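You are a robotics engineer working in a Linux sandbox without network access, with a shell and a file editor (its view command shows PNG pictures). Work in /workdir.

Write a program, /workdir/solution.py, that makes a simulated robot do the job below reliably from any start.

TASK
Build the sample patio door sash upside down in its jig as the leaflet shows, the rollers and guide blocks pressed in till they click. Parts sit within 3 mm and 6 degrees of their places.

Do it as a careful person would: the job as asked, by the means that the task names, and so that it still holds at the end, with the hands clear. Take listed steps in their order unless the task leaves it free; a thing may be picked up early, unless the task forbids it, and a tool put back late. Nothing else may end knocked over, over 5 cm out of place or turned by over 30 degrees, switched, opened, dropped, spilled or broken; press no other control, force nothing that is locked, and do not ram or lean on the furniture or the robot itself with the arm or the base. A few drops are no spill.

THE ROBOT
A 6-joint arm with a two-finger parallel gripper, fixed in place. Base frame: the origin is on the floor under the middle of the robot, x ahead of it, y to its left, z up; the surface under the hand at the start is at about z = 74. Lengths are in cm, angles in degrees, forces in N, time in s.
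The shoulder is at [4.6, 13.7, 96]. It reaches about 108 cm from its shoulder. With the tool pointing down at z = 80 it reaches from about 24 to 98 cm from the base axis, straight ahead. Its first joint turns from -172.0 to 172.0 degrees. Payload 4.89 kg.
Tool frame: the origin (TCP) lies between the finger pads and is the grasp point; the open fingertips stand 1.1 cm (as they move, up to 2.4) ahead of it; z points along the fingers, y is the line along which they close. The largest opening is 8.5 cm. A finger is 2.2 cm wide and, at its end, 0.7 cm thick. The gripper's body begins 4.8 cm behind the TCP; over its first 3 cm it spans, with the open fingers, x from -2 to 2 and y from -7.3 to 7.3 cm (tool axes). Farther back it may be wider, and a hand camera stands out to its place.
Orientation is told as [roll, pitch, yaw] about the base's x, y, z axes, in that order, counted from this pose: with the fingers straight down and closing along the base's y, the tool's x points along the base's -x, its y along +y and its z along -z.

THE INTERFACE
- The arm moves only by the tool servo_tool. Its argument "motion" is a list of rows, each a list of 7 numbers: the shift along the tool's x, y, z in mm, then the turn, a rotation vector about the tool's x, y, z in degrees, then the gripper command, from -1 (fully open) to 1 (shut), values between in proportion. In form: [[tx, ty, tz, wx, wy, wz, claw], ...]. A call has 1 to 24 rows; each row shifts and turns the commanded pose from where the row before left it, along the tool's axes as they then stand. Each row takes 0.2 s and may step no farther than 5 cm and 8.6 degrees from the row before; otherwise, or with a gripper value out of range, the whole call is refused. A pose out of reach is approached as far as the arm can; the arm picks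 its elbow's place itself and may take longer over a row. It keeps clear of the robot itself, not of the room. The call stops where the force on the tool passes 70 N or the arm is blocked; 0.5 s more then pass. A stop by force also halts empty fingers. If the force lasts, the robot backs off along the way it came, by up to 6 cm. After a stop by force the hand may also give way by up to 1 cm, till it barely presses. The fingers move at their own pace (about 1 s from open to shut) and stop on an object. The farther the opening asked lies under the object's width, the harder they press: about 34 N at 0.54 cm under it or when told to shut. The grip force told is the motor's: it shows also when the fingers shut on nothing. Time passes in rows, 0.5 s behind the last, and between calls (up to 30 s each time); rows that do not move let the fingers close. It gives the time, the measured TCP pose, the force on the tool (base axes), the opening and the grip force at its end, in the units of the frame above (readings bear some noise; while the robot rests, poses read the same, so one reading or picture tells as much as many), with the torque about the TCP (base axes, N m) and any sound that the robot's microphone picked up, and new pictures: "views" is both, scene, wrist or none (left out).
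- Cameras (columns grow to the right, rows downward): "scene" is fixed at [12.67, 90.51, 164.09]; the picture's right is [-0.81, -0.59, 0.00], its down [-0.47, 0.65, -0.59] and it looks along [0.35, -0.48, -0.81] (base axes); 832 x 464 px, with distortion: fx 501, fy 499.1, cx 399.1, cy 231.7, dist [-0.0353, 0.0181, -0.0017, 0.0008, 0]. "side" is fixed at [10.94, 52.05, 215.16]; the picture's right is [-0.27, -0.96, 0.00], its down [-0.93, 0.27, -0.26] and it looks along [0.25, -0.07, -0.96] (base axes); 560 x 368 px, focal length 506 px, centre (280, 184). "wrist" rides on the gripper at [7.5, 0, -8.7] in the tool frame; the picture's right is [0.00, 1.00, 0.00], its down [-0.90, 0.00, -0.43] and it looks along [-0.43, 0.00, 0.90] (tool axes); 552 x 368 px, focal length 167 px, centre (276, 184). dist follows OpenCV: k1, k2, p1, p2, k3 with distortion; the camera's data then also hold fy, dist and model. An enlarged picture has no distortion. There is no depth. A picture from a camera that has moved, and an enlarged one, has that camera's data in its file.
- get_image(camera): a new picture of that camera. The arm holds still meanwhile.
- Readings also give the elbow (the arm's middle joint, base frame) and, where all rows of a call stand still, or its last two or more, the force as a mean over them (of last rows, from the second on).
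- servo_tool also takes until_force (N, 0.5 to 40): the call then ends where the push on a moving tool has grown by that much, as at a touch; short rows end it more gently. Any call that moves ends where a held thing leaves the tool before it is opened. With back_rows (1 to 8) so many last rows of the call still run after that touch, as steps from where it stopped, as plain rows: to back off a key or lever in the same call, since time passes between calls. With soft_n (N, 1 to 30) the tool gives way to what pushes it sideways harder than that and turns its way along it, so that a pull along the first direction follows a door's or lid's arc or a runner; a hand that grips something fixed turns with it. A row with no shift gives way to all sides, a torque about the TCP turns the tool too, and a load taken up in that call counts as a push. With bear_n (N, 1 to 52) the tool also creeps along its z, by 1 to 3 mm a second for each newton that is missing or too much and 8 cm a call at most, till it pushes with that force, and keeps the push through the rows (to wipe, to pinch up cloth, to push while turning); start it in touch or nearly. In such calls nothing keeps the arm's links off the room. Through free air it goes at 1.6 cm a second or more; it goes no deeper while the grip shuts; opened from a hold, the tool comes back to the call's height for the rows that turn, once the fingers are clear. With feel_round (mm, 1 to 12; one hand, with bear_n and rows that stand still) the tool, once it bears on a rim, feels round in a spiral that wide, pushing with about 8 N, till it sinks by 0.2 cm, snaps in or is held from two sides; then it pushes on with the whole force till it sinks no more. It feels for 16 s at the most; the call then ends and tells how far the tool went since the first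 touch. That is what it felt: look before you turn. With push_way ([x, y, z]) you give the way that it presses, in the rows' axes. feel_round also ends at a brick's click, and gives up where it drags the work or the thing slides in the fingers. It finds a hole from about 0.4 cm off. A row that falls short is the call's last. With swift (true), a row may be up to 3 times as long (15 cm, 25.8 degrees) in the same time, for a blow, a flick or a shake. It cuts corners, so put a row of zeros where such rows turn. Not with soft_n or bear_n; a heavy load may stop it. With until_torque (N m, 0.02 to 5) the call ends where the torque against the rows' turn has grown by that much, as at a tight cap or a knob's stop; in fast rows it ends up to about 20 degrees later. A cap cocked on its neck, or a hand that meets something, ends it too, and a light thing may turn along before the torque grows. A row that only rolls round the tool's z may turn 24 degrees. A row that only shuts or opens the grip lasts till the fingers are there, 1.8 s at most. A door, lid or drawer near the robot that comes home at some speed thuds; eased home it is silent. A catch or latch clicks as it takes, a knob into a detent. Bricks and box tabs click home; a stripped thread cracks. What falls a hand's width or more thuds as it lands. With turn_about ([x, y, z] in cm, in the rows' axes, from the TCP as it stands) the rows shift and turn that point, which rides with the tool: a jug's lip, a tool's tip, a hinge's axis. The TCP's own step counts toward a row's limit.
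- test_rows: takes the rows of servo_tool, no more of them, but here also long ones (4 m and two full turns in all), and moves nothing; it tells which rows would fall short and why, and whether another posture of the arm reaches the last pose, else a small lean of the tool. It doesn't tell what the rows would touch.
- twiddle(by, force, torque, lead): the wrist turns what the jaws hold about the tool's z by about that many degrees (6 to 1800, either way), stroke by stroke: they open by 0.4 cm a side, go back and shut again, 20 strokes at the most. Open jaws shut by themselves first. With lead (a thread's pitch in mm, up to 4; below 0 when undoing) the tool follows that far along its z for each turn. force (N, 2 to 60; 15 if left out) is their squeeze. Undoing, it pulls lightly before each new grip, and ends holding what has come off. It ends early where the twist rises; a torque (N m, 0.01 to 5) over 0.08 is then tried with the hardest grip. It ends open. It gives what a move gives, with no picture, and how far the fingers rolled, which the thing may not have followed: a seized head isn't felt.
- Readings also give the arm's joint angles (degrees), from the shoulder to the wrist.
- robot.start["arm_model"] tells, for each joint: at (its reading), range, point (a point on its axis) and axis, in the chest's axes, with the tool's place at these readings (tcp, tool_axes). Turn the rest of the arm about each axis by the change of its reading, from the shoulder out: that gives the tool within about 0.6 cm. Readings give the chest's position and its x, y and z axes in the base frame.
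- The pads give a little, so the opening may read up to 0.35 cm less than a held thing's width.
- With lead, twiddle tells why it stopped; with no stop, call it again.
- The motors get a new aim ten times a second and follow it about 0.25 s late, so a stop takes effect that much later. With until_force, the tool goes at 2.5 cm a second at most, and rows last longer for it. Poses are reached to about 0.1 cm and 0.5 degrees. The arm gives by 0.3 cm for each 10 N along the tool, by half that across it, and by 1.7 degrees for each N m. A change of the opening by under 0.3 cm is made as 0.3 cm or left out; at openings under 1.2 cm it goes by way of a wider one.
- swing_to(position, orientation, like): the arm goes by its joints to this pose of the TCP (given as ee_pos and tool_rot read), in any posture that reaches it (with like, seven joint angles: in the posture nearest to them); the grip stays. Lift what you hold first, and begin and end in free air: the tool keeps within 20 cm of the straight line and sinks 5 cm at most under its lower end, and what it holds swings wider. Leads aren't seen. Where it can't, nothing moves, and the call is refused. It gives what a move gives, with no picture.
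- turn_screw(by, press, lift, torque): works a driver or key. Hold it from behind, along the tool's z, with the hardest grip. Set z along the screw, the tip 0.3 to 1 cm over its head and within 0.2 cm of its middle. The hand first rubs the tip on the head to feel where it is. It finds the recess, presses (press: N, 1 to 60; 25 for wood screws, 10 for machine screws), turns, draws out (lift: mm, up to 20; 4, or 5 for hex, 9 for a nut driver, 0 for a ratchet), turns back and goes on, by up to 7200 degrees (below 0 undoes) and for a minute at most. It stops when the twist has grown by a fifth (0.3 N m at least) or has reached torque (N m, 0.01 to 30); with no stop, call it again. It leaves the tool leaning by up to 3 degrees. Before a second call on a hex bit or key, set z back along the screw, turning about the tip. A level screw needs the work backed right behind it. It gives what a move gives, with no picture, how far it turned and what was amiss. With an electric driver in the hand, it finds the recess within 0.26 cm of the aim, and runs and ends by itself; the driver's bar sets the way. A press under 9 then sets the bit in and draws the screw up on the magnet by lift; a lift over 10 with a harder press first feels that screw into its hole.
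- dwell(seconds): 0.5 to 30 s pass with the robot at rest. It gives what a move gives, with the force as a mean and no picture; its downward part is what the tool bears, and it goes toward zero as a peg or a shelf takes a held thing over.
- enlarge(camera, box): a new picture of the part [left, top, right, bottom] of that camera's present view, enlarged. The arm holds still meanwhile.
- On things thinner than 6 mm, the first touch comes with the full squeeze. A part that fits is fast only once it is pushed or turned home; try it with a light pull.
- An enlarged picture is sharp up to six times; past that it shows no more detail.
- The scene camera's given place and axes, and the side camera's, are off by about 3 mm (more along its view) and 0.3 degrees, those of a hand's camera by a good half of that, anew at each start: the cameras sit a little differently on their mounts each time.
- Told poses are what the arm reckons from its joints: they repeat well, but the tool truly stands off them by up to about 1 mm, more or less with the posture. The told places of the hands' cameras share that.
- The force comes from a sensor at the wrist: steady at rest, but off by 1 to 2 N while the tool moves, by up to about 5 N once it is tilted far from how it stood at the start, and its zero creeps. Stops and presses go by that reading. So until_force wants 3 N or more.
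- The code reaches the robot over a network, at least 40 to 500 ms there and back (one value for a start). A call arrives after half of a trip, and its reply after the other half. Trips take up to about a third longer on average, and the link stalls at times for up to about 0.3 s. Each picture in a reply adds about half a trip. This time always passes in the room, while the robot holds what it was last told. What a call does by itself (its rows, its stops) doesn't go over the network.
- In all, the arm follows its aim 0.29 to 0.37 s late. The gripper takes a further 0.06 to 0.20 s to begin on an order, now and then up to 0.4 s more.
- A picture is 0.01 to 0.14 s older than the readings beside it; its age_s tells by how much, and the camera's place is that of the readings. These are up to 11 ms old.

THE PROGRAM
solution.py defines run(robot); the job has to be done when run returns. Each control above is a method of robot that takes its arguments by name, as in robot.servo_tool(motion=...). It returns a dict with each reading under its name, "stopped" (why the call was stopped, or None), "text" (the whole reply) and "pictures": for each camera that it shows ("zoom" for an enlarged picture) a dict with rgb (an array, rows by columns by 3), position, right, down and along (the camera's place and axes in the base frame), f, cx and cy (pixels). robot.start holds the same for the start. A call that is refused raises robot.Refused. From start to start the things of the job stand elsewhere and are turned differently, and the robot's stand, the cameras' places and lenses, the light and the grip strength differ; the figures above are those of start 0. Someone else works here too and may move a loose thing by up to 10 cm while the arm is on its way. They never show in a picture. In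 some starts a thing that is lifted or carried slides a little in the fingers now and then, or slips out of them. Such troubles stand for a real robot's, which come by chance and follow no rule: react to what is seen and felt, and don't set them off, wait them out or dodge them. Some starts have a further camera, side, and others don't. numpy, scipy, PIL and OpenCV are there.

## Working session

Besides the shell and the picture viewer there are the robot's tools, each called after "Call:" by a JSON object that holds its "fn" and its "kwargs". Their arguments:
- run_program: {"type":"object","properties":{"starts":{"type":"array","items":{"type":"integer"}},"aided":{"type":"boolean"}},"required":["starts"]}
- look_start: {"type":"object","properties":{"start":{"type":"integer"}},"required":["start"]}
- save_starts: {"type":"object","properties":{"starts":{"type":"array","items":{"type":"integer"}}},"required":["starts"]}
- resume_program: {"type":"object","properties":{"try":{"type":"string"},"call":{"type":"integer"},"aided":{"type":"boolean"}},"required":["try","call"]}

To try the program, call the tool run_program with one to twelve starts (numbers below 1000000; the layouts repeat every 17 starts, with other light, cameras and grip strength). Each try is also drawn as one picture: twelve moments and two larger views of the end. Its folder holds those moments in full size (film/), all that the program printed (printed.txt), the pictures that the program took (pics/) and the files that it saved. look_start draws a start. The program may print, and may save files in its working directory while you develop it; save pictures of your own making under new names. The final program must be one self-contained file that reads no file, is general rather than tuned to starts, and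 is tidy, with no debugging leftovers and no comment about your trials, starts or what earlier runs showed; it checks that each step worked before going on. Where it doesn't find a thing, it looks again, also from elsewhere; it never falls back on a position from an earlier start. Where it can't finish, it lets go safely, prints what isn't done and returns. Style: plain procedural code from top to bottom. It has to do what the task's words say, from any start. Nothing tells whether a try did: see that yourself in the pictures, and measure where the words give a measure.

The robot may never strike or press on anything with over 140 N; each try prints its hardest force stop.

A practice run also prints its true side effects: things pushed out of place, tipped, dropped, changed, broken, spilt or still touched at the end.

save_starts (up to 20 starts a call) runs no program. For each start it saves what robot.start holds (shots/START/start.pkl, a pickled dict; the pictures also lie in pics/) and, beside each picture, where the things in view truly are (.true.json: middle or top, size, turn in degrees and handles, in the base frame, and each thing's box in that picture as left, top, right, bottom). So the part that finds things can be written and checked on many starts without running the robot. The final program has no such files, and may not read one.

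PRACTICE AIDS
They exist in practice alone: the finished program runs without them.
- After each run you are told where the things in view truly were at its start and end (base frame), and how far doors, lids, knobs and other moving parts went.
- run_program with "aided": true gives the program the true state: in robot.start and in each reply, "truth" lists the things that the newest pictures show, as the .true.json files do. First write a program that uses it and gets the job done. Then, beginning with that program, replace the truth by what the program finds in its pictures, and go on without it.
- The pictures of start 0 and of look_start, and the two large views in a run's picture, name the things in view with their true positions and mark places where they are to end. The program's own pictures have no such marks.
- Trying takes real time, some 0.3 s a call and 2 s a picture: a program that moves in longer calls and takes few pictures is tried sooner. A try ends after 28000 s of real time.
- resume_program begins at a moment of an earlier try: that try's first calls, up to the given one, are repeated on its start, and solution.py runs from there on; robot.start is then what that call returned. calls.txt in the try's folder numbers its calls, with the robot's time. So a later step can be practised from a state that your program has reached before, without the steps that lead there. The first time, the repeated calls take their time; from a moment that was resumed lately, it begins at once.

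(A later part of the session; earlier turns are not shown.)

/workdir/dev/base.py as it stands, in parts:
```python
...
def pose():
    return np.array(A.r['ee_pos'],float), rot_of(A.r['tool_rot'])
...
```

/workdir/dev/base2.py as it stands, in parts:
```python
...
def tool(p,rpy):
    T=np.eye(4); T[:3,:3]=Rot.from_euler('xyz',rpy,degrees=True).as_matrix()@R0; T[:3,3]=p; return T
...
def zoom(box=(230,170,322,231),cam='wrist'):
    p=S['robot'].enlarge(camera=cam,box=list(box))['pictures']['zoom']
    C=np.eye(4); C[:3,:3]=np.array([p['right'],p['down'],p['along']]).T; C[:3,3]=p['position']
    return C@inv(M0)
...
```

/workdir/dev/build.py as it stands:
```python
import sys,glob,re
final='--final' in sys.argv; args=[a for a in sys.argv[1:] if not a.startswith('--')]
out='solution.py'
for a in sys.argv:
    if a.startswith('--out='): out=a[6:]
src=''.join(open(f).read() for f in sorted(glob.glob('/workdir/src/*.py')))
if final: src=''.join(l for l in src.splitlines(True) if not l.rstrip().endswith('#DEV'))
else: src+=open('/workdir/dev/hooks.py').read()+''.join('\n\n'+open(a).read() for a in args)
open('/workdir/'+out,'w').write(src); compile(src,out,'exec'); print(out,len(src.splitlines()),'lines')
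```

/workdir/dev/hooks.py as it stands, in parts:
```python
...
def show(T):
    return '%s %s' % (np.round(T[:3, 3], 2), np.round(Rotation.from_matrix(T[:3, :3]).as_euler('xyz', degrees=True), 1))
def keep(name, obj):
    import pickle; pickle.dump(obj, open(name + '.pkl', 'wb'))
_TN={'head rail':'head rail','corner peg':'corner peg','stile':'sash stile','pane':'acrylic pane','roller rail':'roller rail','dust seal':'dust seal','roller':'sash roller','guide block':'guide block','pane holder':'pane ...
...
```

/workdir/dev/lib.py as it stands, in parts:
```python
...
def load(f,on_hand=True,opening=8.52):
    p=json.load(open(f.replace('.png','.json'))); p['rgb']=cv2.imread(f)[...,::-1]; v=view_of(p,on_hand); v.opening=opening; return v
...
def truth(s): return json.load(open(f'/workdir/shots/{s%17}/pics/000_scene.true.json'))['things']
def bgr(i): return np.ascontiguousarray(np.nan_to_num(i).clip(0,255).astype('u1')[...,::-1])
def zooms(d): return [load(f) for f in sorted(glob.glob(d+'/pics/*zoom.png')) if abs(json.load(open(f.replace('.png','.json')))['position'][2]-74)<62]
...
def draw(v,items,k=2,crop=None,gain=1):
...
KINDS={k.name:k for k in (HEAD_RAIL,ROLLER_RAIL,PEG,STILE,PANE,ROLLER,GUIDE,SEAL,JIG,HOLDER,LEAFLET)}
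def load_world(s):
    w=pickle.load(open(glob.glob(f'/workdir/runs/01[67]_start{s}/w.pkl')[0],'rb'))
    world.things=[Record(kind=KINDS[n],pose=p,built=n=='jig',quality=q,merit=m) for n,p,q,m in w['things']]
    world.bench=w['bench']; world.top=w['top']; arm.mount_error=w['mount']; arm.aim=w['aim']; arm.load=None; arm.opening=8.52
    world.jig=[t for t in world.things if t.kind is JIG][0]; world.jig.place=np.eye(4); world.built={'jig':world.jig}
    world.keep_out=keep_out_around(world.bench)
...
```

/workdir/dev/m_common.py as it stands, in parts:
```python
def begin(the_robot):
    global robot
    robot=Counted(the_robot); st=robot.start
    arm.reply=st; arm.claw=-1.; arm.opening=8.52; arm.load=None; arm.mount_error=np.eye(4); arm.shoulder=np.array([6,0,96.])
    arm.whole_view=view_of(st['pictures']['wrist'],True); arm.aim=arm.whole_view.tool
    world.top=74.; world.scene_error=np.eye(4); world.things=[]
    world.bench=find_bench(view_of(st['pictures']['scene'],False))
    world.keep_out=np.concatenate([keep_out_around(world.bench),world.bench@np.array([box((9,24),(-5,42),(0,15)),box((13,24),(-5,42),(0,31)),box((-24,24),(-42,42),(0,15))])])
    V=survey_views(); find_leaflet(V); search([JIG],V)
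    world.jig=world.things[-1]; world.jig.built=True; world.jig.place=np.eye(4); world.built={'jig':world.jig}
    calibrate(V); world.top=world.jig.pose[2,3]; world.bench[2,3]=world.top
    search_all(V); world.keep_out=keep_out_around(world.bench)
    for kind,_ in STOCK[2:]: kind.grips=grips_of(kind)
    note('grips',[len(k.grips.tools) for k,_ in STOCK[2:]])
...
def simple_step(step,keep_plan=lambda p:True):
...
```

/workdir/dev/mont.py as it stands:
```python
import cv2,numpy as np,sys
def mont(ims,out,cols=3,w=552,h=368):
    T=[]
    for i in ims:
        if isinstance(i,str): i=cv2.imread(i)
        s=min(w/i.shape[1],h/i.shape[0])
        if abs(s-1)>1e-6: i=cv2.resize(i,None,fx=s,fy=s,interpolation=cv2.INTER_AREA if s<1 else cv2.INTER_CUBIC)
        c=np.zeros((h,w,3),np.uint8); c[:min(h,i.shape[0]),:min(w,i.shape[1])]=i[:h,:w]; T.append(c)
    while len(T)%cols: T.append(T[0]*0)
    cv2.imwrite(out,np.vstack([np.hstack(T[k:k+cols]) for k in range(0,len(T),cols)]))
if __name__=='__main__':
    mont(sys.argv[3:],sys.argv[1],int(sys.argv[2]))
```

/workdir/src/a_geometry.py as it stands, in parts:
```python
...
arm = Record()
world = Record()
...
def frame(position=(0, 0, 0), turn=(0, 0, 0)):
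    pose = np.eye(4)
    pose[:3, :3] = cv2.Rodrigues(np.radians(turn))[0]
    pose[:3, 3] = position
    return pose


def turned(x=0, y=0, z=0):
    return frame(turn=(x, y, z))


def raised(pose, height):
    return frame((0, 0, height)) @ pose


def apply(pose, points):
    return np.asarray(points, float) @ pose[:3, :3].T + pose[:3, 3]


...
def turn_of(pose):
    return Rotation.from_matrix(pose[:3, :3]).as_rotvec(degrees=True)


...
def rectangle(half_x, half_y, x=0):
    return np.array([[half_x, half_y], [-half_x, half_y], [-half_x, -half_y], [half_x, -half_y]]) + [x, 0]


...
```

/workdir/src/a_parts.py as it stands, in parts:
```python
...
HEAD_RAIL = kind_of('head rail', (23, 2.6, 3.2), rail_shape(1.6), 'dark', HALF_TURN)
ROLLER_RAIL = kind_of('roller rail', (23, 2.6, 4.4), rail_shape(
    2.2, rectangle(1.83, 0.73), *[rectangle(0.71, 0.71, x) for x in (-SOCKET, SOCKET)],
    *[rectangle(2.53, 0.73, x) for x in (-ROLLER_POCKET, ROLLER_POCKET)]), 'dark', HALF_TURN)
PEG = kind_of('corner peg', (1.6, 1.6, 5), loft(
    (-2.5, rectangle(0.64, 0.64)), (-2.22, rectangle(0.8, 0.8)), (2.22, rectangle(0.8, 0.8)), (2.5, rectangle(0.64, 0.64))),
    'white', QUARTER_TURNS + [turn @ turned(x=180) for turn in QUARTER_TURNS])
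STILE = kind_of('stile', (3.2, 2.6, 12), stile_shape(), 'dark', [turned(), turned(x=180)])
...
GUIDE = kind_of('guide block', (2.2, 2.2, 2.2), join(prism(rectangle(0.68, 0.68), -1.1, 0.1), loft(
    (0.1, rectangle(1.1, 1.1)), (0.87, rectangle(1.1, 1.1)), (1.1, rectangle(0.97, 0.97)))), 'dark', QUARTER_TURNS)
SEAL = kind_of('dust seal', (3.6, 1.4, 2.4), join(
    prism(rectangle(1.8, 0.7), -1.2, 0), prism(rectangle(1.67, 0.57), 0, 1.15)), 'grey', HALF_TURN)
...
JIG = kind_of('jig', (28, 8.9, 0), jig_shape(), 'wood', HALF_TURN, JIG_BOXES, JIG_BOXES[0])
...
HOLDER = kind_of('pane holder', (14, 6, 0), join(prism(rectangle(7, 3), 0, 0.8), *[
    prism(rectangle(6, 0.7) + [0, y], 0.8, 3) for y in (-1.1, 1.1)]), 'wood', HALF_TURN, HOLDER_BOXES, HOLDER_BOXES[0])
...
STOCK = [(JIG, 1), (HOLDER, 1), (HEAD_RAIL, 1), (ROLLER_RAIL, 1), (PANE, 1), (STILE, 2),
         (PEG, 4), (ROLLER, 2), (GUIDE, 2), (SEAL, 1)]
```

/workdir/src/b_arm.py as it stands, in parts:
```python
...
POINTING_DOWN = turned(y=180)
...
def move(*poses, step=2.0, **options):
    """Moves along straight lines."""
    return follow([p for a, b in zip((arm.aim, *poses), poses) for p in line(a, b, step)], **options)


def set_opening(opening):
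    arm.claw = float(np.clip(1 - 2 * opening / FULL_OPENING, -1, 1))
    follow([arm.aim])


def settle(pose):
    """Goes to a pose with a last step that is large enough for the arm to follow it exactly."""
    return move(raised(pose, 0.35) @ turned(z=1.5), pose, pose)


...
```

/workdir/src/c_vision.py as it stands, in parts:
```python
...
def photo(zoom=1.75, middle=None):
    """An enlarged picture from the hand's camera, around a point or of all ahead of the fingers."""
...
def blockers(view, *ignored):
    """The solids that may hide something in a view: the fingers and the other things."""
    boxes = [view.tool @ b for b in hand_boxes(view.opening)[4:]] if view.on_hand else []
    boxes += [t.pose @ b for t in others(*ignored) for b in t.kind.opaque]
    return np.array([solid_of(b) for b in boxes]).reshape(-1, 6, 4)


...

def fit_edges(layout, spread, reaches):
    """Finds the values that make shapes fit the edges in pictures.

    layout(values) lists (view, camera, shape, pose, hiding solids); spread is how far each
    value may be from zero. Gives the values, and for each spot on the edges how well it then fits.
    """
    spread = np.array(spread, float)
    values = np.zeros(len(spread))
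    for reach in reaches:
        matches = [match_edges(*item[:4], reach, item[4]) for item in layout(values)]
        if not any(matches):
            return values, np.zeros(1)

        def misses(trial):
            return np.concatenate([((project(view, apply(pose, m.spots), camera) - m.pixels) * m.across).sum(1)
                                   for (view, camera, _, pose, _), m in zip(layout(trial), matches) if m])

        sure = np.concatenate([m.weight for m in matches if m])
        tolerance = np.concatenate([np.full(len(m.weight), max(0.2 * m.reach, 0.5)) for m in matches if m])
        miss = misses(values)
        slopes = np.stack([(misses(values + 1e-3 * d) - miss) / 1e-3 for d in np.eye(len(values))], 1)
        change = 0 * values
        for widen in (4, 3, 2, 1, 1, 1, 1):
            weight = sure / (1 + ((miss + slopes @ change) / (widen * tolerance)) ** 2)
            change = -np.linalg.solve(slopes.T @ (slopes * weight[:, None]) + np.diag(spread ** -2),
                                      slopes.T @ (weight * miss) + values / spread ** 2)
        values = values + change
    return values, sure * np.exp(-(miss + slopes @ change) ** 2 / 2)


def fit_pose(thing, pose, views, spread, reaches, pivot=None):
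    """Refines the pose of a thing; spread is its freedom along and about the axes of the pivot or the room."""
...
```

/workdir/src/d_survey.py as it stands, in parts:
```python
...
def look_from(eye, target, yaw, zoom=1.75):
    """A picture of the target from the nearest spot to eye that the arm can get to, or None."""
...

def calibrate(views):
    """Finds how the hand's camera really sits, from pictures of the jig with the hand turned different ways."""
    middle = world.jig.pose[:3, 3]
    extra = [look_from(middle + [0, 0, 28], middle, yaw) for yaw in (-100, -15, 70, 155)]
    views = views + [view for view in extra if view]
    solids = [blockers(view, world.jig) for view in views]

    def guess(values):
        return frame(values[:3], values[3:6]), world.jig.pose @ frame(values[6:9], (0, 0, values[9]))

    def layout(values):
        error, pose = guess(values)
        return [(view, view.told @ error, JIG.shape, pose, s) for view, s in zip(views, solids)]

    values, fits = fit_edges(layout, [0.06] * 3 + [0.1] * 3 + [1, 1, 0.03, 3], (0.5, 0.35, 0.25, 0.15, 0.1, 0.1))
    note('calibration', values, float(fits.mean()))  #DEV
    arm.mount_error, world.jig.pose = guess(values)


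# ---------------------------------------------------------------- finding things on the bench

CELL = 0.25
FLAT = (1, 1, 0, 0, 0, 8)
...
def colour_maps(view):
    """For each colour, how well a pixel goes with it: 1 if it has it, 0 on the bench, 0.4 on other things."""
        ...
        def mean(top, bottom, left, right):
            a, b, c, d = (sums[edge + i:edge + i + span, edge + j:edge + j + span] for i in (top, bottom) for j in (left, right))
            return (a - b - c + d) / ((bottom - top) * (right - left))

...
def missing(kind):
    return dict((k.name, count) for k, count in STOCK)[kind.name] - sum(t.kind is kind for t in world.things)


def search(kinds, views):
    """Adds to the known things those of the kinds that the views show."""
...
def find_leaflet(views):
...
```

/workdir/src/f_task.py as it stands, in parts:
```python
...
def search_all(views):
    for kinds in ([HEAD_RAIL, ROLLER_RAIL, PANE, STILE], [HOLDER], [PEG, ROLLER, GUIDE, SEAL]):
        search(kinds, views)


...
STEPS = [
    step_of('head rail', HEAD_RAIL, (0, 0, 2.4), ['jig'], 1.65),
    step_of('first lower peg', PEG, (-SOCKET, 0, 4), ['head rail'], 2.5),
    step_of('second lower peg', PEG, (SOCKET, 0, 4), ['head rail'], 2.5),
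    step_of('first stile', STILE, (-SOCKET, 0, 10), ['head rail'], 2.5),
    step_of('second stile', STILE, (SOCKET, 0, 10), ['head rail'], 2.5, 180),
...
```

```bash
cd /workdir && cat > dev/t7.py <<'EOF'
exec(open('/workdir/dev/lib.py').read())
v=load('runs/018_start15/pics/044_zoom.png',opening=2.6)
arm.mount_error=frame((.07,.17,.07),(.4,.01,.21))
im=draw(v,[(HEAD_RAIL.shape,v.tool@inv(frame((0,0,1.2))@turned(z=180)@POINTING_DOWN))],k=2)
print(v.image.shape,v.focal)
mont([bgr(v.image),im],'/tmp/a.png',2,900,600)
EOF
python3 dev/t7.py
```

```text
(368, 552, 3) [293.2 293.2]
```

View /tmp/a.png

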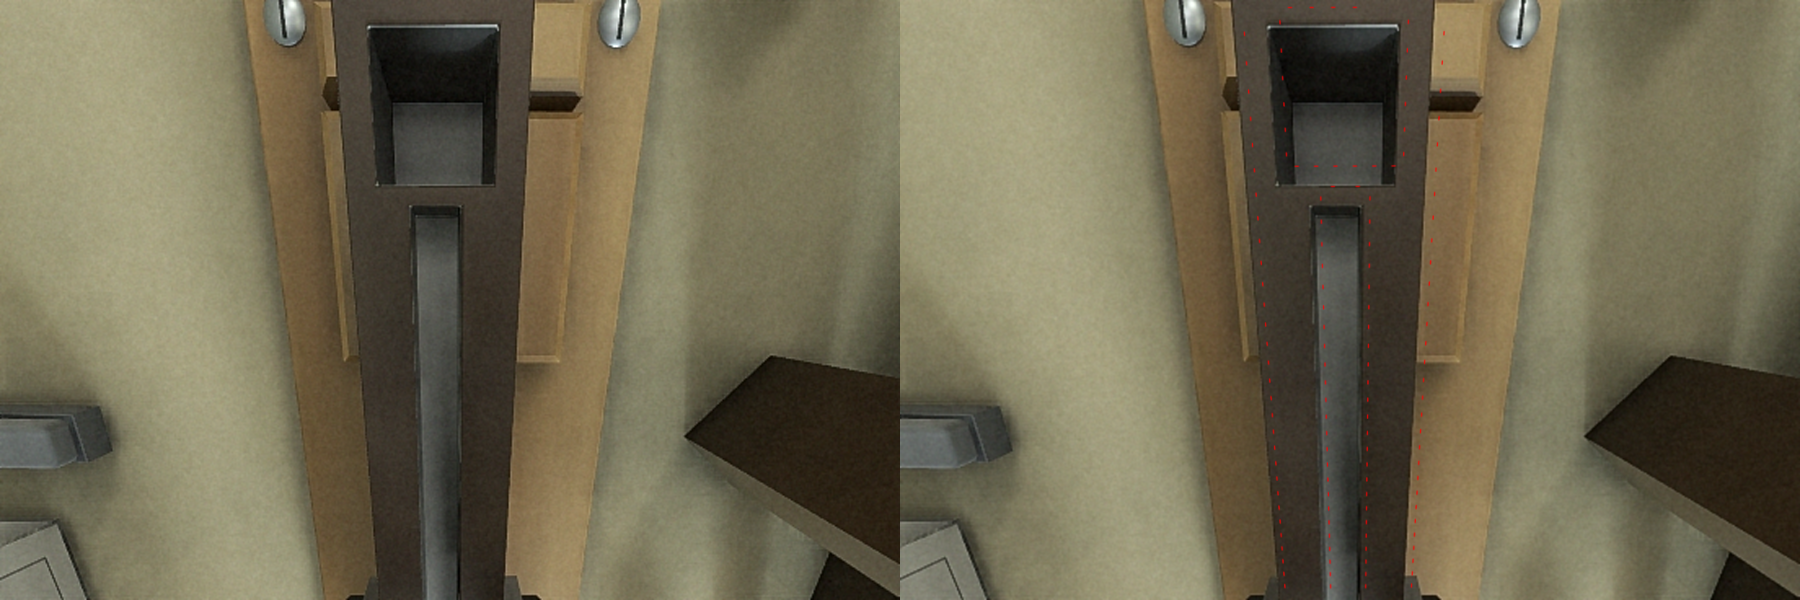

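```bash
cd /workdir && cat > dev/m_cal.py <<'EOF'
def run(the_robot):
    begin(the_robot)
    keep('w', dict(things=[(t.kind.name, t.pose, getattr(t,'quality',0), getattr(t,'merit',0)) for t in world.things], bench=world.bench, mount=arm.mount_error, aim=arm.aim, top=world.top))
    set_opening(2)
    ends=apply(world.jig.pose,[(9,0,0),(-9,0,0)])
    for e,yaws in zip(ends,((155,70,-15,-100),(-100,-15,70,155))):
        for yaw in yaws: look_from(e+[0,0,16.5],e,yaw)
    step=STEPS[0]
    plan=simple_step(step); settle(arm.aim); photo(); photo(1.2,arm.aim[:3,3]); keep('h',arm.hold)
    move(raised(arm.aim,3))
EOF
python3 dev/build.py dev/m_common.py dev/m_cal.py
```

```text
solution.py 1243 lines
```

Call:
{"fn": "run_program", "kwargs": {"starts": [15,5,16,7]}}

```text
start 15: the program ran to its end; ended at 105 s after 54 calls; force stops 0; side effects: ss head is still touched; picture: runs/019_start15/film.png
truly, at the start (base frame, cm): head rail middle [64.6, 53.3, 75.6], turned -86.0 degrees; corner peg middle [67.5, 36.9, 76.5], turned -174.0 degrees; corner peg middle [70.6, 62.5, 76.5], turned 157.0 degrees; corner peg middle [72.9, 71.9, 76.5], turned 4.0 degrees; corner peg middle [69.8, 44.6, 76.5], turned 144.0 degrees; sash stile middle [98.7, 2.4, 80.0], turned -154.0 degrees; sash stile middle [69.1, 28.3, 80.0], turned -130.0 degrees; acrylic pane middle [83.1, 61.1, 81.5], turned -98.0 degrees; roller rail middle [63.6, 24.1, 76.2], turned -91.0 degrees; dust seal middle [90.9, 28.4, 75.2], turned -1.0 degrees; sash roller middle [69.1, 9.2, 74.7], turned -102.0 degrees; guide block middle [68.8, -0.1, 75.1], turned -17.0 degrees; sash roller middle [91.7, 8.4, 74.7], turned -78.0 degrees; guide block middle [71.2, 16.5, 75.1],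 turned -34.0 degrees
truly, at the end (base frame, cm): head rail middle [78.8, 32.3, 82.1], turned -90.0 degrees; corner peg middle [67.5, 36.9, 76.5], turned -174.0 degrees; corner peg middle [70.6, 62.5, 76.5], turned 157.0 degrees; corner peg middle [72.9, 71.9, 76.5], turned 4.0 degrees; corner peg middle [69.8, 44.6, 76.5], turned 144.0 degrees; sash stile middle [98.7, 2.4, 80.0], turned -154.0 degrees; sash stile middle [69.1, 28.3, 80.0], turned -130.0 degrees; acrylic pane middle [83.1, 61.1, 81.5], turned -98.0 degrees; roller rail middle [63.6, 24.1, 76.2], turned -91.0 degrees; dust seal middle [90.9, 28.4, 75.2], turned -1.0 degrees; sash roller middle [69.1, 9.2, 74.7], turned -102.0 degrees; guide block middle [68.8, -0.1, 75.1], turned -17.0 degrees; sash roller middle [91.7, 8.4, 74.7], turned -78.0 degrees; guide block middle [71.2, 16.5, 75.1], turned -34.0 degrees; leaflet middle [97.8, 52.5, 88.7], turned -90.0 degrees; pane holder middle [83.3, 61.0, 75.5], turned -98.0 degrees

start 5: the program ran to its end; ended at 109 s after 55 calls; force stops 0; side effects: ss head is still touched; picture: runs/019_start5/film.png
truly, at the start (base frame, cm): head rail middle [61.8, 73.2, 75.6], turned -101.0 degrees; corner peg middle [55.6, 82.4, 76.5], turned 109.0 degrees; corner peg middle [81.6, 46.6, 76.5], turned -62.0 degrees; corner peg middle [65.9, 47.5, 76.5], turned 75.0 degrees; corner peg middle [69.6, 73.7, 76.5], turned 47.0 degrees; sash stile middle [89.2, 27.3, 80.0], turned 130.0 degrees; sash stile middle [77.2, 28.8, 80.0], turned 128.0 degrees; acrylic pane middle [78.9, 72.7, 81.5], turned -115.0 degrees; roller rail middle [60.5, 44.8, 76.2], turned -96.0 degrees; dust seal middle [81.9, 39.3, 75.2], turned -156.0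 degrees; sash roller middle [68.0, 13.0, 74.7], turned 34.0 degrees; guide block middle [66.2, 21.8, 75.1], turned -43.0 degrees; sash roller middle [59.3, 26.2, 74.7], turned 113.0 degrees; guide block middle [73.8, 20.9, 75.1], turned 26.0 degrees
truly, at the end (base frame, cm): head rail middle [73.5, 47.5, 82.0], turned -90.0 degrees; corner peg middle [55.6, 82.4, 76.5], turned 109.0 degrees; corner peg middle [81.6, 46.6, 76.5], turned -62.0 degrees; corner peg middle [65.9, 47.5, 76.5], turned 75.0 degrees; corner peg middle [69.6, 73.7, 76.5], turned 47.0 degrees; sash stile middle [89.2, 27.3, 80.0], turned 130.0 degrees; sash stile middle [77.2, 28.8, 80.0], turned 128.0 degrees; acrylic pane middle [78.9, 72.7, 81.5], turned -115.0 degrees; roller rail middle [60.5, 44.8, 76.2], turned -96.0 degrees; dust seal middle [81.9, 39.3, 75.2], turned -156.0 degrees; sash roller middle [68.0, 13.0, 74.7], turned 34.0 degrees; guide block middle [66.2, 21.8, 75.1], turned -43.0 degrees; sash roller middle [59.3, 26.2, 74.7], turned 113.0 degrees; guide block middle [73.8, 20.9, 75.1], turned 26.0 degrees; leaflet middle [93.2, 66.9, 88.7], turned -89.0 degrees; pane holder middle [79.1, 72.6, 75.5], turned -115.0 degrees

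start 16: the program ran to its end; ended at 114 s after 54 calls; force stops 0; side effects: ss head is still touched; picture: runs/019_start16/film.png
truly, at the start (base frame, cm): head rail middle [51.9, 63.6, 75.6], turned 104.0 degrees; corner peg middle [60.3, 67.7, 76.5], turned -102.0 degrees; corner peg middle [69.2, 41.5, 76.5], turned -139.0 degrees; corner peg middle [60.6, 59.8, 76.5], turned 71.0 degrees; corner peg middle [59.2, 78.0, 76.5], turned -80.0 degrees; sash stile middle [56.2, 34.4, 80.0], turned 160.0 degrees; sash stile middle [74.1, -0.1, 80.0], turned -86.0 degrees; acrylic pane middle [69.2, 65.2, 81.5], turned -93.0 degrees; roller rail middle [48.1, 30.3, 76.2], turned -93.0 degrees; dust seal middle [67.5, 10.2, 75.2], turned 110.0 degrees; sash roller middle [50.3, 13.2, 74.7], turned 8.0 degrees; guide block middle [74.3, 22.2, 75.1], turned 100.0 degrees; sash roller middle [61.6, 5.4, 74.7], turned 40.0 degrees; guide block middle [79.1, 24.7, 75.1], turned 9.0 degrees; oil bottle middle [72.0, -9.3, 78.9], turned -90.0 degrees; track brush middle [68.7, -15.3, 78.3], turned -90.0 degrees
truly, at the end (base frame, cm): head rail middle [63.5, 37.5, 81.9], turned 90.0 degrees; corner peg middle [60.3, 67.7, 76.5], turned -102.0 degrees; corner peg middle [69.2, 41.5, 76.5], turned -139.0 degrees; corner peg middle [60.6, 59.8, 76.5], turned 71.0 degrees; corner peg middle [59.2, 78.0, 76.5], turned -80.0 degrees; sash stile middle [56.2, 34.4, 80.0], turned 160.0 degrees; sash stile middle [74.1, -0.1, 80.0], turned -86.0 degrees; acrylic pane middle [69.2, 65.2, 81.5], turned -93.0 degrees; roller rail middle [48.1, 30.3, 76.2], turned -93.0 degrees; dust seal middle [67.5, 10.2, 75.2], turned 110.0 degrees; sash roller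 middle [50.3, 13.2, 74.7], turned 8.0 degrees; guide block middle [74.3, 22.2, 75.1], turned 100.0 degrees; sash roller middle [61.6, 5.4, 74.7], turned 40.0 degrees; guide block middle [79.1, 24.7, 75.1], turned 9.0 degrees; leaflet middle [82.2, 54.4, 88.7], turned -94.0 degrees; pane holder middle [69.4, 65.2, 75.5], turned -93.0 degrees

start 7: the program ran to its end; ended at 103 s after 54 calls; force stops 0; side effects: ss head is still touched; picture: runs/019_start7/film.png
truly, at the start (base frame, cm): head rail middle [50.1, 59.4, 75.6], turned -87.0 degrees; corner peg middle [55.9, 55.6, 76.5], turned -33.0 degrees; corner peg middle [55.6, 64.6, 76.5], turned 164.0 degrees; corner peg middle [55.6, 38.6, 76.5], turned -144.0 degrees; corner peg middle [54.3, 43.8, 76.5], turned 27.0 degrees; sash stile middle [48.3, 21.2, 80.0], turned 82.0 degrees; sash stile middle [47.8, 4.9, 80.0], turned 86.0 degrees; acrylic pane middle [68.7, 60.0, 81.5], turned -90.0 degrees; roller rail middle [54.2, 21.8, 76.2], turned -86.0 degrees; dust seal middle [67.1, -4.7, 75.2], turned 165.0 degrees; sash roller middle [47.5, 14.9, 74.7], turned -167.0 degrees; guide block middle [76.5, 17.8, 75.1], turned 139.0 degrees; sash roller middle [70.0, 7.9, 74.7], turned 115.0 degrees; guide block middle [72.0, 15.9, 75.1], turned 159.0 degrees; oil bottle middle [72.0, -14.3, 78.9], turned -90.0 degrees; track brush middle [68.7, -20.3, 78.3], turned -90.0 degrees
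truly, at the end (base frame, cm): head rail middle [63.4, 32.4, 82.0], turned -90.0 degrees; corner peg middle [55.9, 55.6, 76.5], turned -33.0 degrees; corner peg middle [55.6, 64.6, 76.5], turned 164.0 degrees; corner peg middle [55.6, 38.6, 76.5], turned -144.0 degrees; corner peg middle [54.3, 43.8, 76.5], turned 27.0 degrees; sash stile middle [48.3, 21.2, 80.0], turned 82.0 degrees; sash stile middle [47.8, 4.9, 80.0], turned 86.0 degrees; acrylic pane middle [68.7, 60.0, 81.5], turned -90.0 degrees; roller rail middle [54.2, 21.8, 76.2], turned -86.0 degrees; dust seal middle [67.1, -4.7, 75.2], turned 165.0 degrees; sash roller middle [47.5, 14.9, 74.7], turned -167.0 degrees; guide block middle [76.5, 17.8, 75.1], turned 139.0 degrees; sash roller middle [70.0, 7.9, 74.7], turned 115.0 degrees; guide block middle [72.0, 15.9, 75.1], turned 159.0 degrees; leaflet middle [81.7, 53.0, 88.7], turned -94.0 degrees; pane holder middle [69.0, 60.0, 75.5], turned -90.0 degrees
```

```bash
cd /workdir && cat > dev/t7.py <<'EOF'
exec(open('/workdir/dev/lib.py').read())
np.set_printoptions(precision=3)
def cal(views,spread,reaches=(.5,.35,.25,.15,.1,.1)):
    solids=[blockers(v,world.jig) for v in views]; J=world.jig.pose
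    def guess(x): return frame(x[:3],x[3:6]), J@frame(x[6:9],(0,0,x[9]))
    def layout(x):
        e,p=guess(x); return [(v,v.told@e,JIG.shape,p,s) for v,s in zip(views,solids)]
    x,f=fit_edges(layout,spread,reaches); return x,f.mean(),guess(x)
for s in (15,5,16,7):
    d=f'runs/019_start{s}'; w=pickle.load(open(d+'/w.pkl','rb'))
    world.things=[Record(kind=KINDS[n],pose=p,built=n=='jig') for n,p,q,m in w['things']]; world.jig=[t for t in world.things if t.kind is JIG][0]
    V=[load(f) for f in sorted(glob.glob(d+'/pics/*zoom.png'))]
    print(s,np.round([v.told[2,3]-74 for v in V]))
    far,close=V[:12],V[12:20]
    for name,vs,sp in (('far',far,[.06]*3+[.1]*3),('far loose',far,[.2]*3+[.2]*3),('all',far+close,[.2]*3+[.2]*3),('close',far[8:]+close,[.2]*3+[.2]*3),('close4a',far+close[:4],[.2]*6),('close4b',far+close[4:],[.2]*6)):
        x,q,(e,p)=cal(vs,sp+[1,1,.05,3]); arm.mount_error=e
        v=V[-2]; v.opening=2.6; hold=pickle.load(open(d+'/h.pkl','rb')); t=Record(kind=HEAD_RAIL,pose=v.tool@hold); pivot=v.tool@frame((0,0,1))
        f=max((fit_pose(t,v.tool@frame((dx,dy,0))@hold,[v],(.2,.2,.2,.3,1,1),(.2,.12,.08,.05),pivot) for dy in (-.15,0,.15) for dx in (-.15,0,.15)),key=lambda f:f.evidence)
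        ch=inv(pivot)@f.pose@inv(t.pose)@pivot
        print('  %-10s'%name,x[:6],p[:3,3],'%.2f'%q,'| hold',ch[:3,3],turn_of(ch),'%.2f'%f.quality)
EOF
python3 dev/t7.py
```

```text
15 [42. 42. 42. 42. 42. 42. 42. 42. 28. 28. 28. 28. 19. 19. 19. 16. 16. 16. 16. 28. 17. 15. 15.]
  far        [ 0.173 -0.09  -0.05   0.289  0.05   0.198] [78.511 32.509 73.984] 0.80 | hold [-0.037 -0.063  0.048] [-0.068  0.689  0.28 ] 0.76
  far loose  [ 0.179 -0.089 -0.047  0.294  0.04   0.197] [78.51  32.508 73.981] 0.80 | hold [-0.039 -0.058  0.051] [-0.066  0.691  0.282] 0.76
  all        [ 0.196 -0.153 -0.071  0.194  0.026  0.168] [78.504 32.514 73.988] 0.78 | hold [ 0.035 -0.045  0.109] [-0.07   1.296  0.301] 0.75
  close      [ 0.209 -0.203 -0.043  0.095 -0.011  0.146] [78.503 32.519 73.943] 0.78 | hold [ 0.051 -0.037  0.14 ] [-0.07   1.189  0.298] 0.75
  close4a    [ 0.19  -0.141 -0.068  0.214  0.028  0.163] [78.505 32.491 74.001] 0.79 | hold [ 0.025 -0.05   0.108] [-0.07   1.308  0.295] 0.75
  close4b    [ 0.203 -0.152 -0.055  0.199  0.018  0.191] [78.511 32.537 73.984] 0.79 | hold [ 0.008 -0.034  0.066] [-0.067  0.625  0.25 ] 0.75
5 [42. 42. 42. 42. 42. 42. 42. 42. 28. 28. 28. 28. 16. 16. 16. 19. 22. 22. 19. 19. 18. 18. 18.]
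  far        [ 0.064 -0.008 -0.263  0.125 -0.024  0.047] [73.542 47.575 73.881] 0.69 | hold [0.    0.004 0.009] [ 0.005 -0.323  0.085] 0.76
  far loose  [ 0.065  0.    -0.323  0.086 -0.019  0.035] [73.541 47.571 73.927] 0.69 | hold [ 0.003  0.006 -0.036] [ 0.005 -0.227  0.072] 0.76
  all        [ 0.072 -0.007 -0.285  0.111 -0.05   0.045] [73.532 47.554 73.909] 0.67 | hold [-0.001  0.006 -0.003] [ 0.005 -0.243  0.088] 0.76
  close      [ 0.068 -0.021 -0.271  0.091 -0.045  0.066] [73.533 47.552 73.895] 0.67 | hold [0.003 0.002 0.011] [ 0.005 -0.271  0.108] 0.76
  close4a    [ 0.071  0.    -0.294  0.104 -0.038  0.012] [73.536 47.54  73.937] 0.68 | hold [-0.005  0.008 -0.013] [ 0.006 -0.239  0.053] 0.76
  close4b    [ 0.083 -0.007 -0.337  0.062 -0.041  0.046] [73.532 47.588 73.952] 0.69 | hold [ 0.016  0.018 -0.051] [ 0.004 -0.297  0.094] 0.76
16 [42. 42. 42. 42. 42. 42. 42. 42. 28. 28. 28. 28. 20. 17. 19. 19. 16. 17. 19. 28. 19. 18. 18.]
  far        [ 0.058 -0.076 -0.027 -0.025  0.029 -0.087] [63.578 37.523 73.971] 0.80 | hold [-0.047 -0.055  0.032] [-0.062  0.477  0.387] 0.81
  far loose  [ 0.062 -0.08  -0.031 -0.036  0.025 -0.091] [63.578 37.522 73.974] 0.80 | hold [-0.044 -0.052  0.03 ] [-0.061  0.475  0.383] 0.81
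  all        [ 0.09  -0.104  0.02  -0.028 -0.007 -0.112] [63.576 37.534 73.934] 0.78 | hold [-0.04  -0.03   0.075] [-0.061  0.426  0.373] 0.81
  close      [ 0.115 -0.139  0.056 -0.073 -0.069 -0.138] [63.578 37.543 73.887] 0.78 | hold [-0.03  -0.019  0.103] [-0.061  0.333  0.36 ] 0.81
  close4a    [ 0.078 -0.096 -0.003 -0.037 -0.001 -0.114] [63.575 37.506 73.976] 0.80 | hold [-0.041 -0.041  0.055] [-0.06   0.444  0.368] 0.81
  close4b    [ 0.089 -0.094 -0.026 -0.057  0.005 -0.101] [63.577 37.555 73.982] 0.78 | hold [-0.038 -0.029  0.037] [-0.061  0.453  0.381] 0.81
7 [42. 42. 42. 42. 42. 42. 42. 42. 28. 28. 28. 28. 19. 20. 16. 16. 17. 16. 16. 19. 17. 15. 15.]
  far        [-0.024  0.07  -0.113 -0.021 -0.037  0.033] [63.457 32.519 73.93 ] 0.69 | hold [ 0.014 -0.016  0.036] [ 0.018  0.684 -0.102] 0.65
  far loose  [-0.025  0.076 -0.137 -0.03  -0.035  0.032] [63.458 32.519 73.947] 0.69 | hold [ 0.017 -0.017  0.013] [ 0.024  0.693 -0.1  ] 0.65
  all        [-0.023  0.056 -0.119 -0.049 -0.025  0.035] [63.457 32.547 73.952] 0.66 | hold [ 0.024 -0.012  0.034] [ 0.018  0.663 -0.105] 0.65
  close      [-0.012  0.039 -0.114 -0.093 -0.056  0.021] [63.456 32.553 73.948] 0.65 | hold [ 0.03  -0.008  0.038] [ 0.022  0.619 -0.099] 0.65
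  close4a    [-0.012  0.059 -0.153 -0.07  -0.058  0.014] [63.457 32.5   73.978] 0.69 | hold [ 0.032 -0.008  0.002] [ 0.022  0.667 -0.103] 0.65
  close4b    [-0.037  0.052 -0.102 -0.042 -0.001  0.051] [63.455 32.564 73.949] 0.68 | hold [ 0.022 -0.023  0.048] [ 0.023  0.639 -0.097] 0.65
```

```bash
cd /workdir && grep -E 'calibration|cand jig' runs/019_start*/o.txt runs/018_start15/o.txt runs/017_start15/o.txt; for s in 0 1 2 3 4 5 6 7 8 9 10 11 12 13 14 15 16; do grep -h calibration runs/01[67]_start$s/o.txt; done
```

```text
runs/019_start15/o.txt:[1]    cand jig [78.85 32.23 74.  ] [ 0.  0. 90.] 0.72 0.44 1
runs/019_start15/o.txt:[2] calibration [ 0.07  0.16  0.08  0.4   0.03  0.21  0.13  0.14 -0.   -0.09] 0.69
runs/019_start16/o.txt:[2]    cand jig [63.62 37.47 74.  ] [ 0.  0. 90.] 0.76 0.46 1
runs/019_start16/o.txt:[2] calibration [ 0.06 -0.07 -0.04 -0.03  0.03 -0.09  0.05  0.05 -0.02  0.03] 0.78
runs/019_start5/o.txt:[1]    cand jig [73.73 47.57 74.  ] [ 0.  0. 90.] 0.65 0.35 1
runs/019_start5/o.txt:[2] calibration [ 0.06  0.   -0.31  0.09 -0.01  0.04  0.01  0.19 -0.07  0.05] 0.69
runs/019_start7/o.txt:[2]    cand jig [63.41 32.58 74.  ] [ 0.  0. 90.] 0.67 0.37 1
runs/019_start7/o.txt:[2] calibration [-0.02  0.07 -0.14 -0.03 -0.04  0.03 -0.06 -0.04 -0.05 -0.04] 0.69
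runs/018_start15/o.txt:[2]    cand jig [78.85 32.23 74.  ] [ 0.  0. 90.] 0.72 0.44 1
runs/018_start15/o.txt:[2] calibration [ 0.07  0.17  0.07  0.4   0.01  0.21  0.13  0.14  0.01 -0.1 ] 0.69
runs/017_start15/o.txt:[2]    cand jig [78.84 32.23 74.  ] [ 0.  0. 90.] 0.72 0.44 1
runs/017_start15/o.txt:[2] calibration [ 0.08  0.15  0.06  0.38  0.02  0.19  0.13  0.14  0.01 -0.08] 0.69
[3] calibration [ 0.07  0.04 -0.14  0.13 -0.14  0.36  0.02  0.21 -0.02 -0.2 ] 0.76
[3] calibration [-0.07  0.18 -0.08  0.01 -0.03 -0.03 -0.11 -0.13 -0.01 -0.01] 0.75
[3] calibration [ 0.09  0.22 -0.34  0.13  0.12  0.12  0.17  0.03 -0.08 -0.04] 0.70
[2] calibration [ 0.06  0.03 -0.31  0.1   0.16 -0.18  0.02  0.13 -0.09  0.07] 0.81
[2] calibration [ 0.1   0.07  0.1   0.03  0.16  0.05  0.25 -0.08  0.01  0.02] 0.78
[2] calibration [ 0.05 -0.01 -0.31  0.09 -0.    0.05  0.01  0.19 -0.07  0.03] 0.69
[2] calibration [-0.14  0.1  -0.01 -0.06 -0.12  0.03 -0.24 -0.14 -0.01 -0.04] 0.79
[3] calibration [-0.02  0.06 -0.13 -0.04 -0.03  0.02 -0.06 -0.04 -0.05 -0.02] 0.69
[3] calibration [ 0.08  0.1  -0.09 -0.07  0.02 -0.    0.09 -0.12 -0.01  0.02] 0.80
[2] calibration [ 0.04  0.02 -0.46  0.04  0.15  0.    0.1   0.2  -0.05  0.06] 0.74
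[2] calibration [-0.    0.08 -0.05 -0.02 -0.   -0.14 -0.07 -0.1  -0.05  0.04] 0.75
[2] calibration [-0.09 -0.09 -0.07  0.19  0.01  0.04 -0.06  0.27 -0.04 -0.03] 0.80
[2] calibration [-0.23 -0.12  0.16  0.02 -0.08 -0.11 -0.33  0.07  0.    0.04] 0.74
[2] calibration [-0.02 -0.09 -0.21  0.07  0.13  0.16  0.12  0.22 -0.03 -0.02] 0.70
[2] calibration [-0.07  0.   -0.17 -0.07  0.03 -0.12 -0.1  -0.01 -0.06  0.09] 0.69
[2] calibration [ 0.08  0.15  0.06  0.38  0.02  0.19  0.13  0.14  0.01 -0.08] 0.69
[2] calibration [ 0.06 -0.07 -0.04 -0.04  0.02 -0.09  0.05  0.05 -0.02  0.03] 0.78
```

```bash
cd /workdir && python3 - <<'EOF'
p='/workdir/src/c_vision.py'; s=open(p).read()
s=s.replace("def fit_edges(layout, spread, reaches):","def fit_edges(layout, spread, reaches, guess=0):").replace("    values = np.zeros(len(spread))\n","    values = np.zeros(len(spread)) + guess\n")
open(p,'w').write(s)
p='/workdir/src/d_survey.py'; s=open(p).read()
i=s.index('def calibrate'); j=s.index('# ---------------------------------------------------------------- finding things on the bench')
s=s[:i]+'''def calibrate(views):
    """Finds how the hand's camera really sits, from pictures of the jig with the hand turned different ways."""
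    solids = [blockers(view, world.jig) for view in views]
    jig = fit_pose(world.jig, world.jig.pose, views[-4:], FLAT, (0.7, 0.5)).pose

    def poses(values):
        return frame(values[:3], values[3:6]), jig @ frame(values[6:9], (0, 0, values[9]))

    def layout(values):
        error, pose = poses(values)
        return [(view, view.told @ error, JIG.shape, pose, s) for view, s in zip(views, solids)]

    def attempt(x, y):
        return fit_edges(layout, [0.1] * 3 + [0.15] * 3 + [1, 1, 0.03, 3], (0.4, 0.3, 0.25, 0.15, 0.1, 0.1), np.r_[x, y, np.zeros(8)])

    values, fits = max(itertools.starmap(attempt, [(0, 0), *rectangle(0.25, 0.25)]), key=lambda fit: fit[1].mean())
    note('calibration', values, float(fits.mean()))  #DEV
    arm.mount_error, world.jig.pose = poses(values)


'''+s[j:]
open(p,'w').write(s)
p='/workdir/dev/m_common.py'; s=open(p).read()
s=s.replace("calibrate(V);","mid=world.jig.pose[:3,3]; calibrate(V+[v for v in (look_from(mid+[0,0,28],mid,yaw) for yaw in (-100,-15,70,155)) if v]);")
open(p,'w').write(s)
EOF
cat > dev/t3.py <<'EOF'
exec(open('/workdir/dev/lib.py').read())
_note=note
def note(*a):
    if a[0]=='calibration' or VERB: _note(*a)
VERB='-v' in sys.argv
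for s in [int(a) for a in sys.argv[1:] if a!='-v']:
    load_world(s); bench=world.bench; world.things=[]; arm.mount_error=np.eye(4); world.top=74.; bench[2,3]=74
    V=zooms(glob.glob(f'/workdir/runs/01[67]_start{s}')[0]); S=V[:-4]
    for v in S: v.colours=colour_maps(v)
    find_leaflet(S); search([JIG],S); world.jig=world.things[-1]; world.jig.built=True
    calibrate(V); world.top=world.jig.pose[2,3]; bench[2,3]=world.top
    search_all(S); world.truth=[dict(t,centre=np.array(t['centre'])) for t in truth(s)]
    bad=[(k.name,'missing') for k,_ in STOCK if missing(k)]
    for t in world.things:
        c=[u for u in world.truth if u['name']==_TN.get(t.kind.name)]
        if not c or t.kind is HOLDER: continue
        u=min(c,key=lambda u:norm(u['centre']-t.pose[:3,3])); e=norm(u['centre']-t.pose[:3,3]); dy=(np.degrees(np.arctan2(t.pose[1,0],t.pose[0,0]))-u['yaw'])
        per=90 if t.kind in (PEG,GUIDE) else 360 if t.kind is STILE else 180
        dy=(dy+per/2)%per-per/2; up=t.pose[2,2]
        if e>.3 or abs(dy)>4 or (t.kind in (GUIDE,SEAL,HEAD_RAIL,ROLLER_RAIL) and up<.9) or t.quality<.6: bad.append('%s e%.2f yaw%.0f up%.1f q%.2f'%(t.kind.name,e,dy,up,t.quality))
    print(s,show(world.jig.pose),bad,flush=True)
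EOF
(python3 dev/t3.py 15 9 12 > /tmp/a.txt &  python3 dev/t3.py -v 5 16 | grep -E 'pane|^[0-9]|calib' ; wait; cat /tmp/a.txt)
```

```text
calibration [ 0.06 -0.   -0.34  0.06 -0.    0.04 -0.01  0.05 -0.05 -0.07] 0.69
   cand pane [48.97 70.72 81.45] [ 0.1 -0.  90. ] 0.94 0.19 1
   cand pane holder [79.18 72.68 73.95] [ 0.   0.  65.3] 0.62 0.18 1
   cand pane holder [48.87 70.72 73.95] [ 0.  0. 90.] 0.54 0.18 0
5 [73.54 47.57 73.95] [ 0.  0. 90.] ['pane e29.99 yaw25 up1.0 q0.94']
calibration [ 0.07 -0.07 -0.04 -0.04  0.01 -0.1  -0.02 -0.01 -0.02  0.04] 0.78
   cand pane [69.22 64.42 81.48] [-2.3 -0.5 87.2] 0.64 0.21 1
   cand pane holder [69.46 64.44 73.98] [ 0.   0.  86.6] 0.69 0.28 1
16 [63.58 37.52 73.98] [ 0.  0. 90.] ['pane e0.78 yaw0 up1.0 q0.64']
calibration [ 0.18 -0.09 -0.06  0.27  0.05  0.18  0.14  0.17 -0.01 -0.11] 0.80
15 [78.51 32.51 73.99] [ 0.   0.  89.9] []
calibration [ 0.04  0.03 -0.5   0.01  0.15 -0.   -0.01  0.08 -0.02  0.02] 0.74
9 [63.5  37.52 73.98] [ 0.  0. 90.] ['pane e0.65 yaw0 up1.0 q0.56']
calibration [-0.24 -0.13  0.17  0.02 -0.07 -0.1  -0.19  0.05 -0.01  0.19] 0.74
12 [68.52 37.58 73.99] [ 0.  0. 90.] []
```

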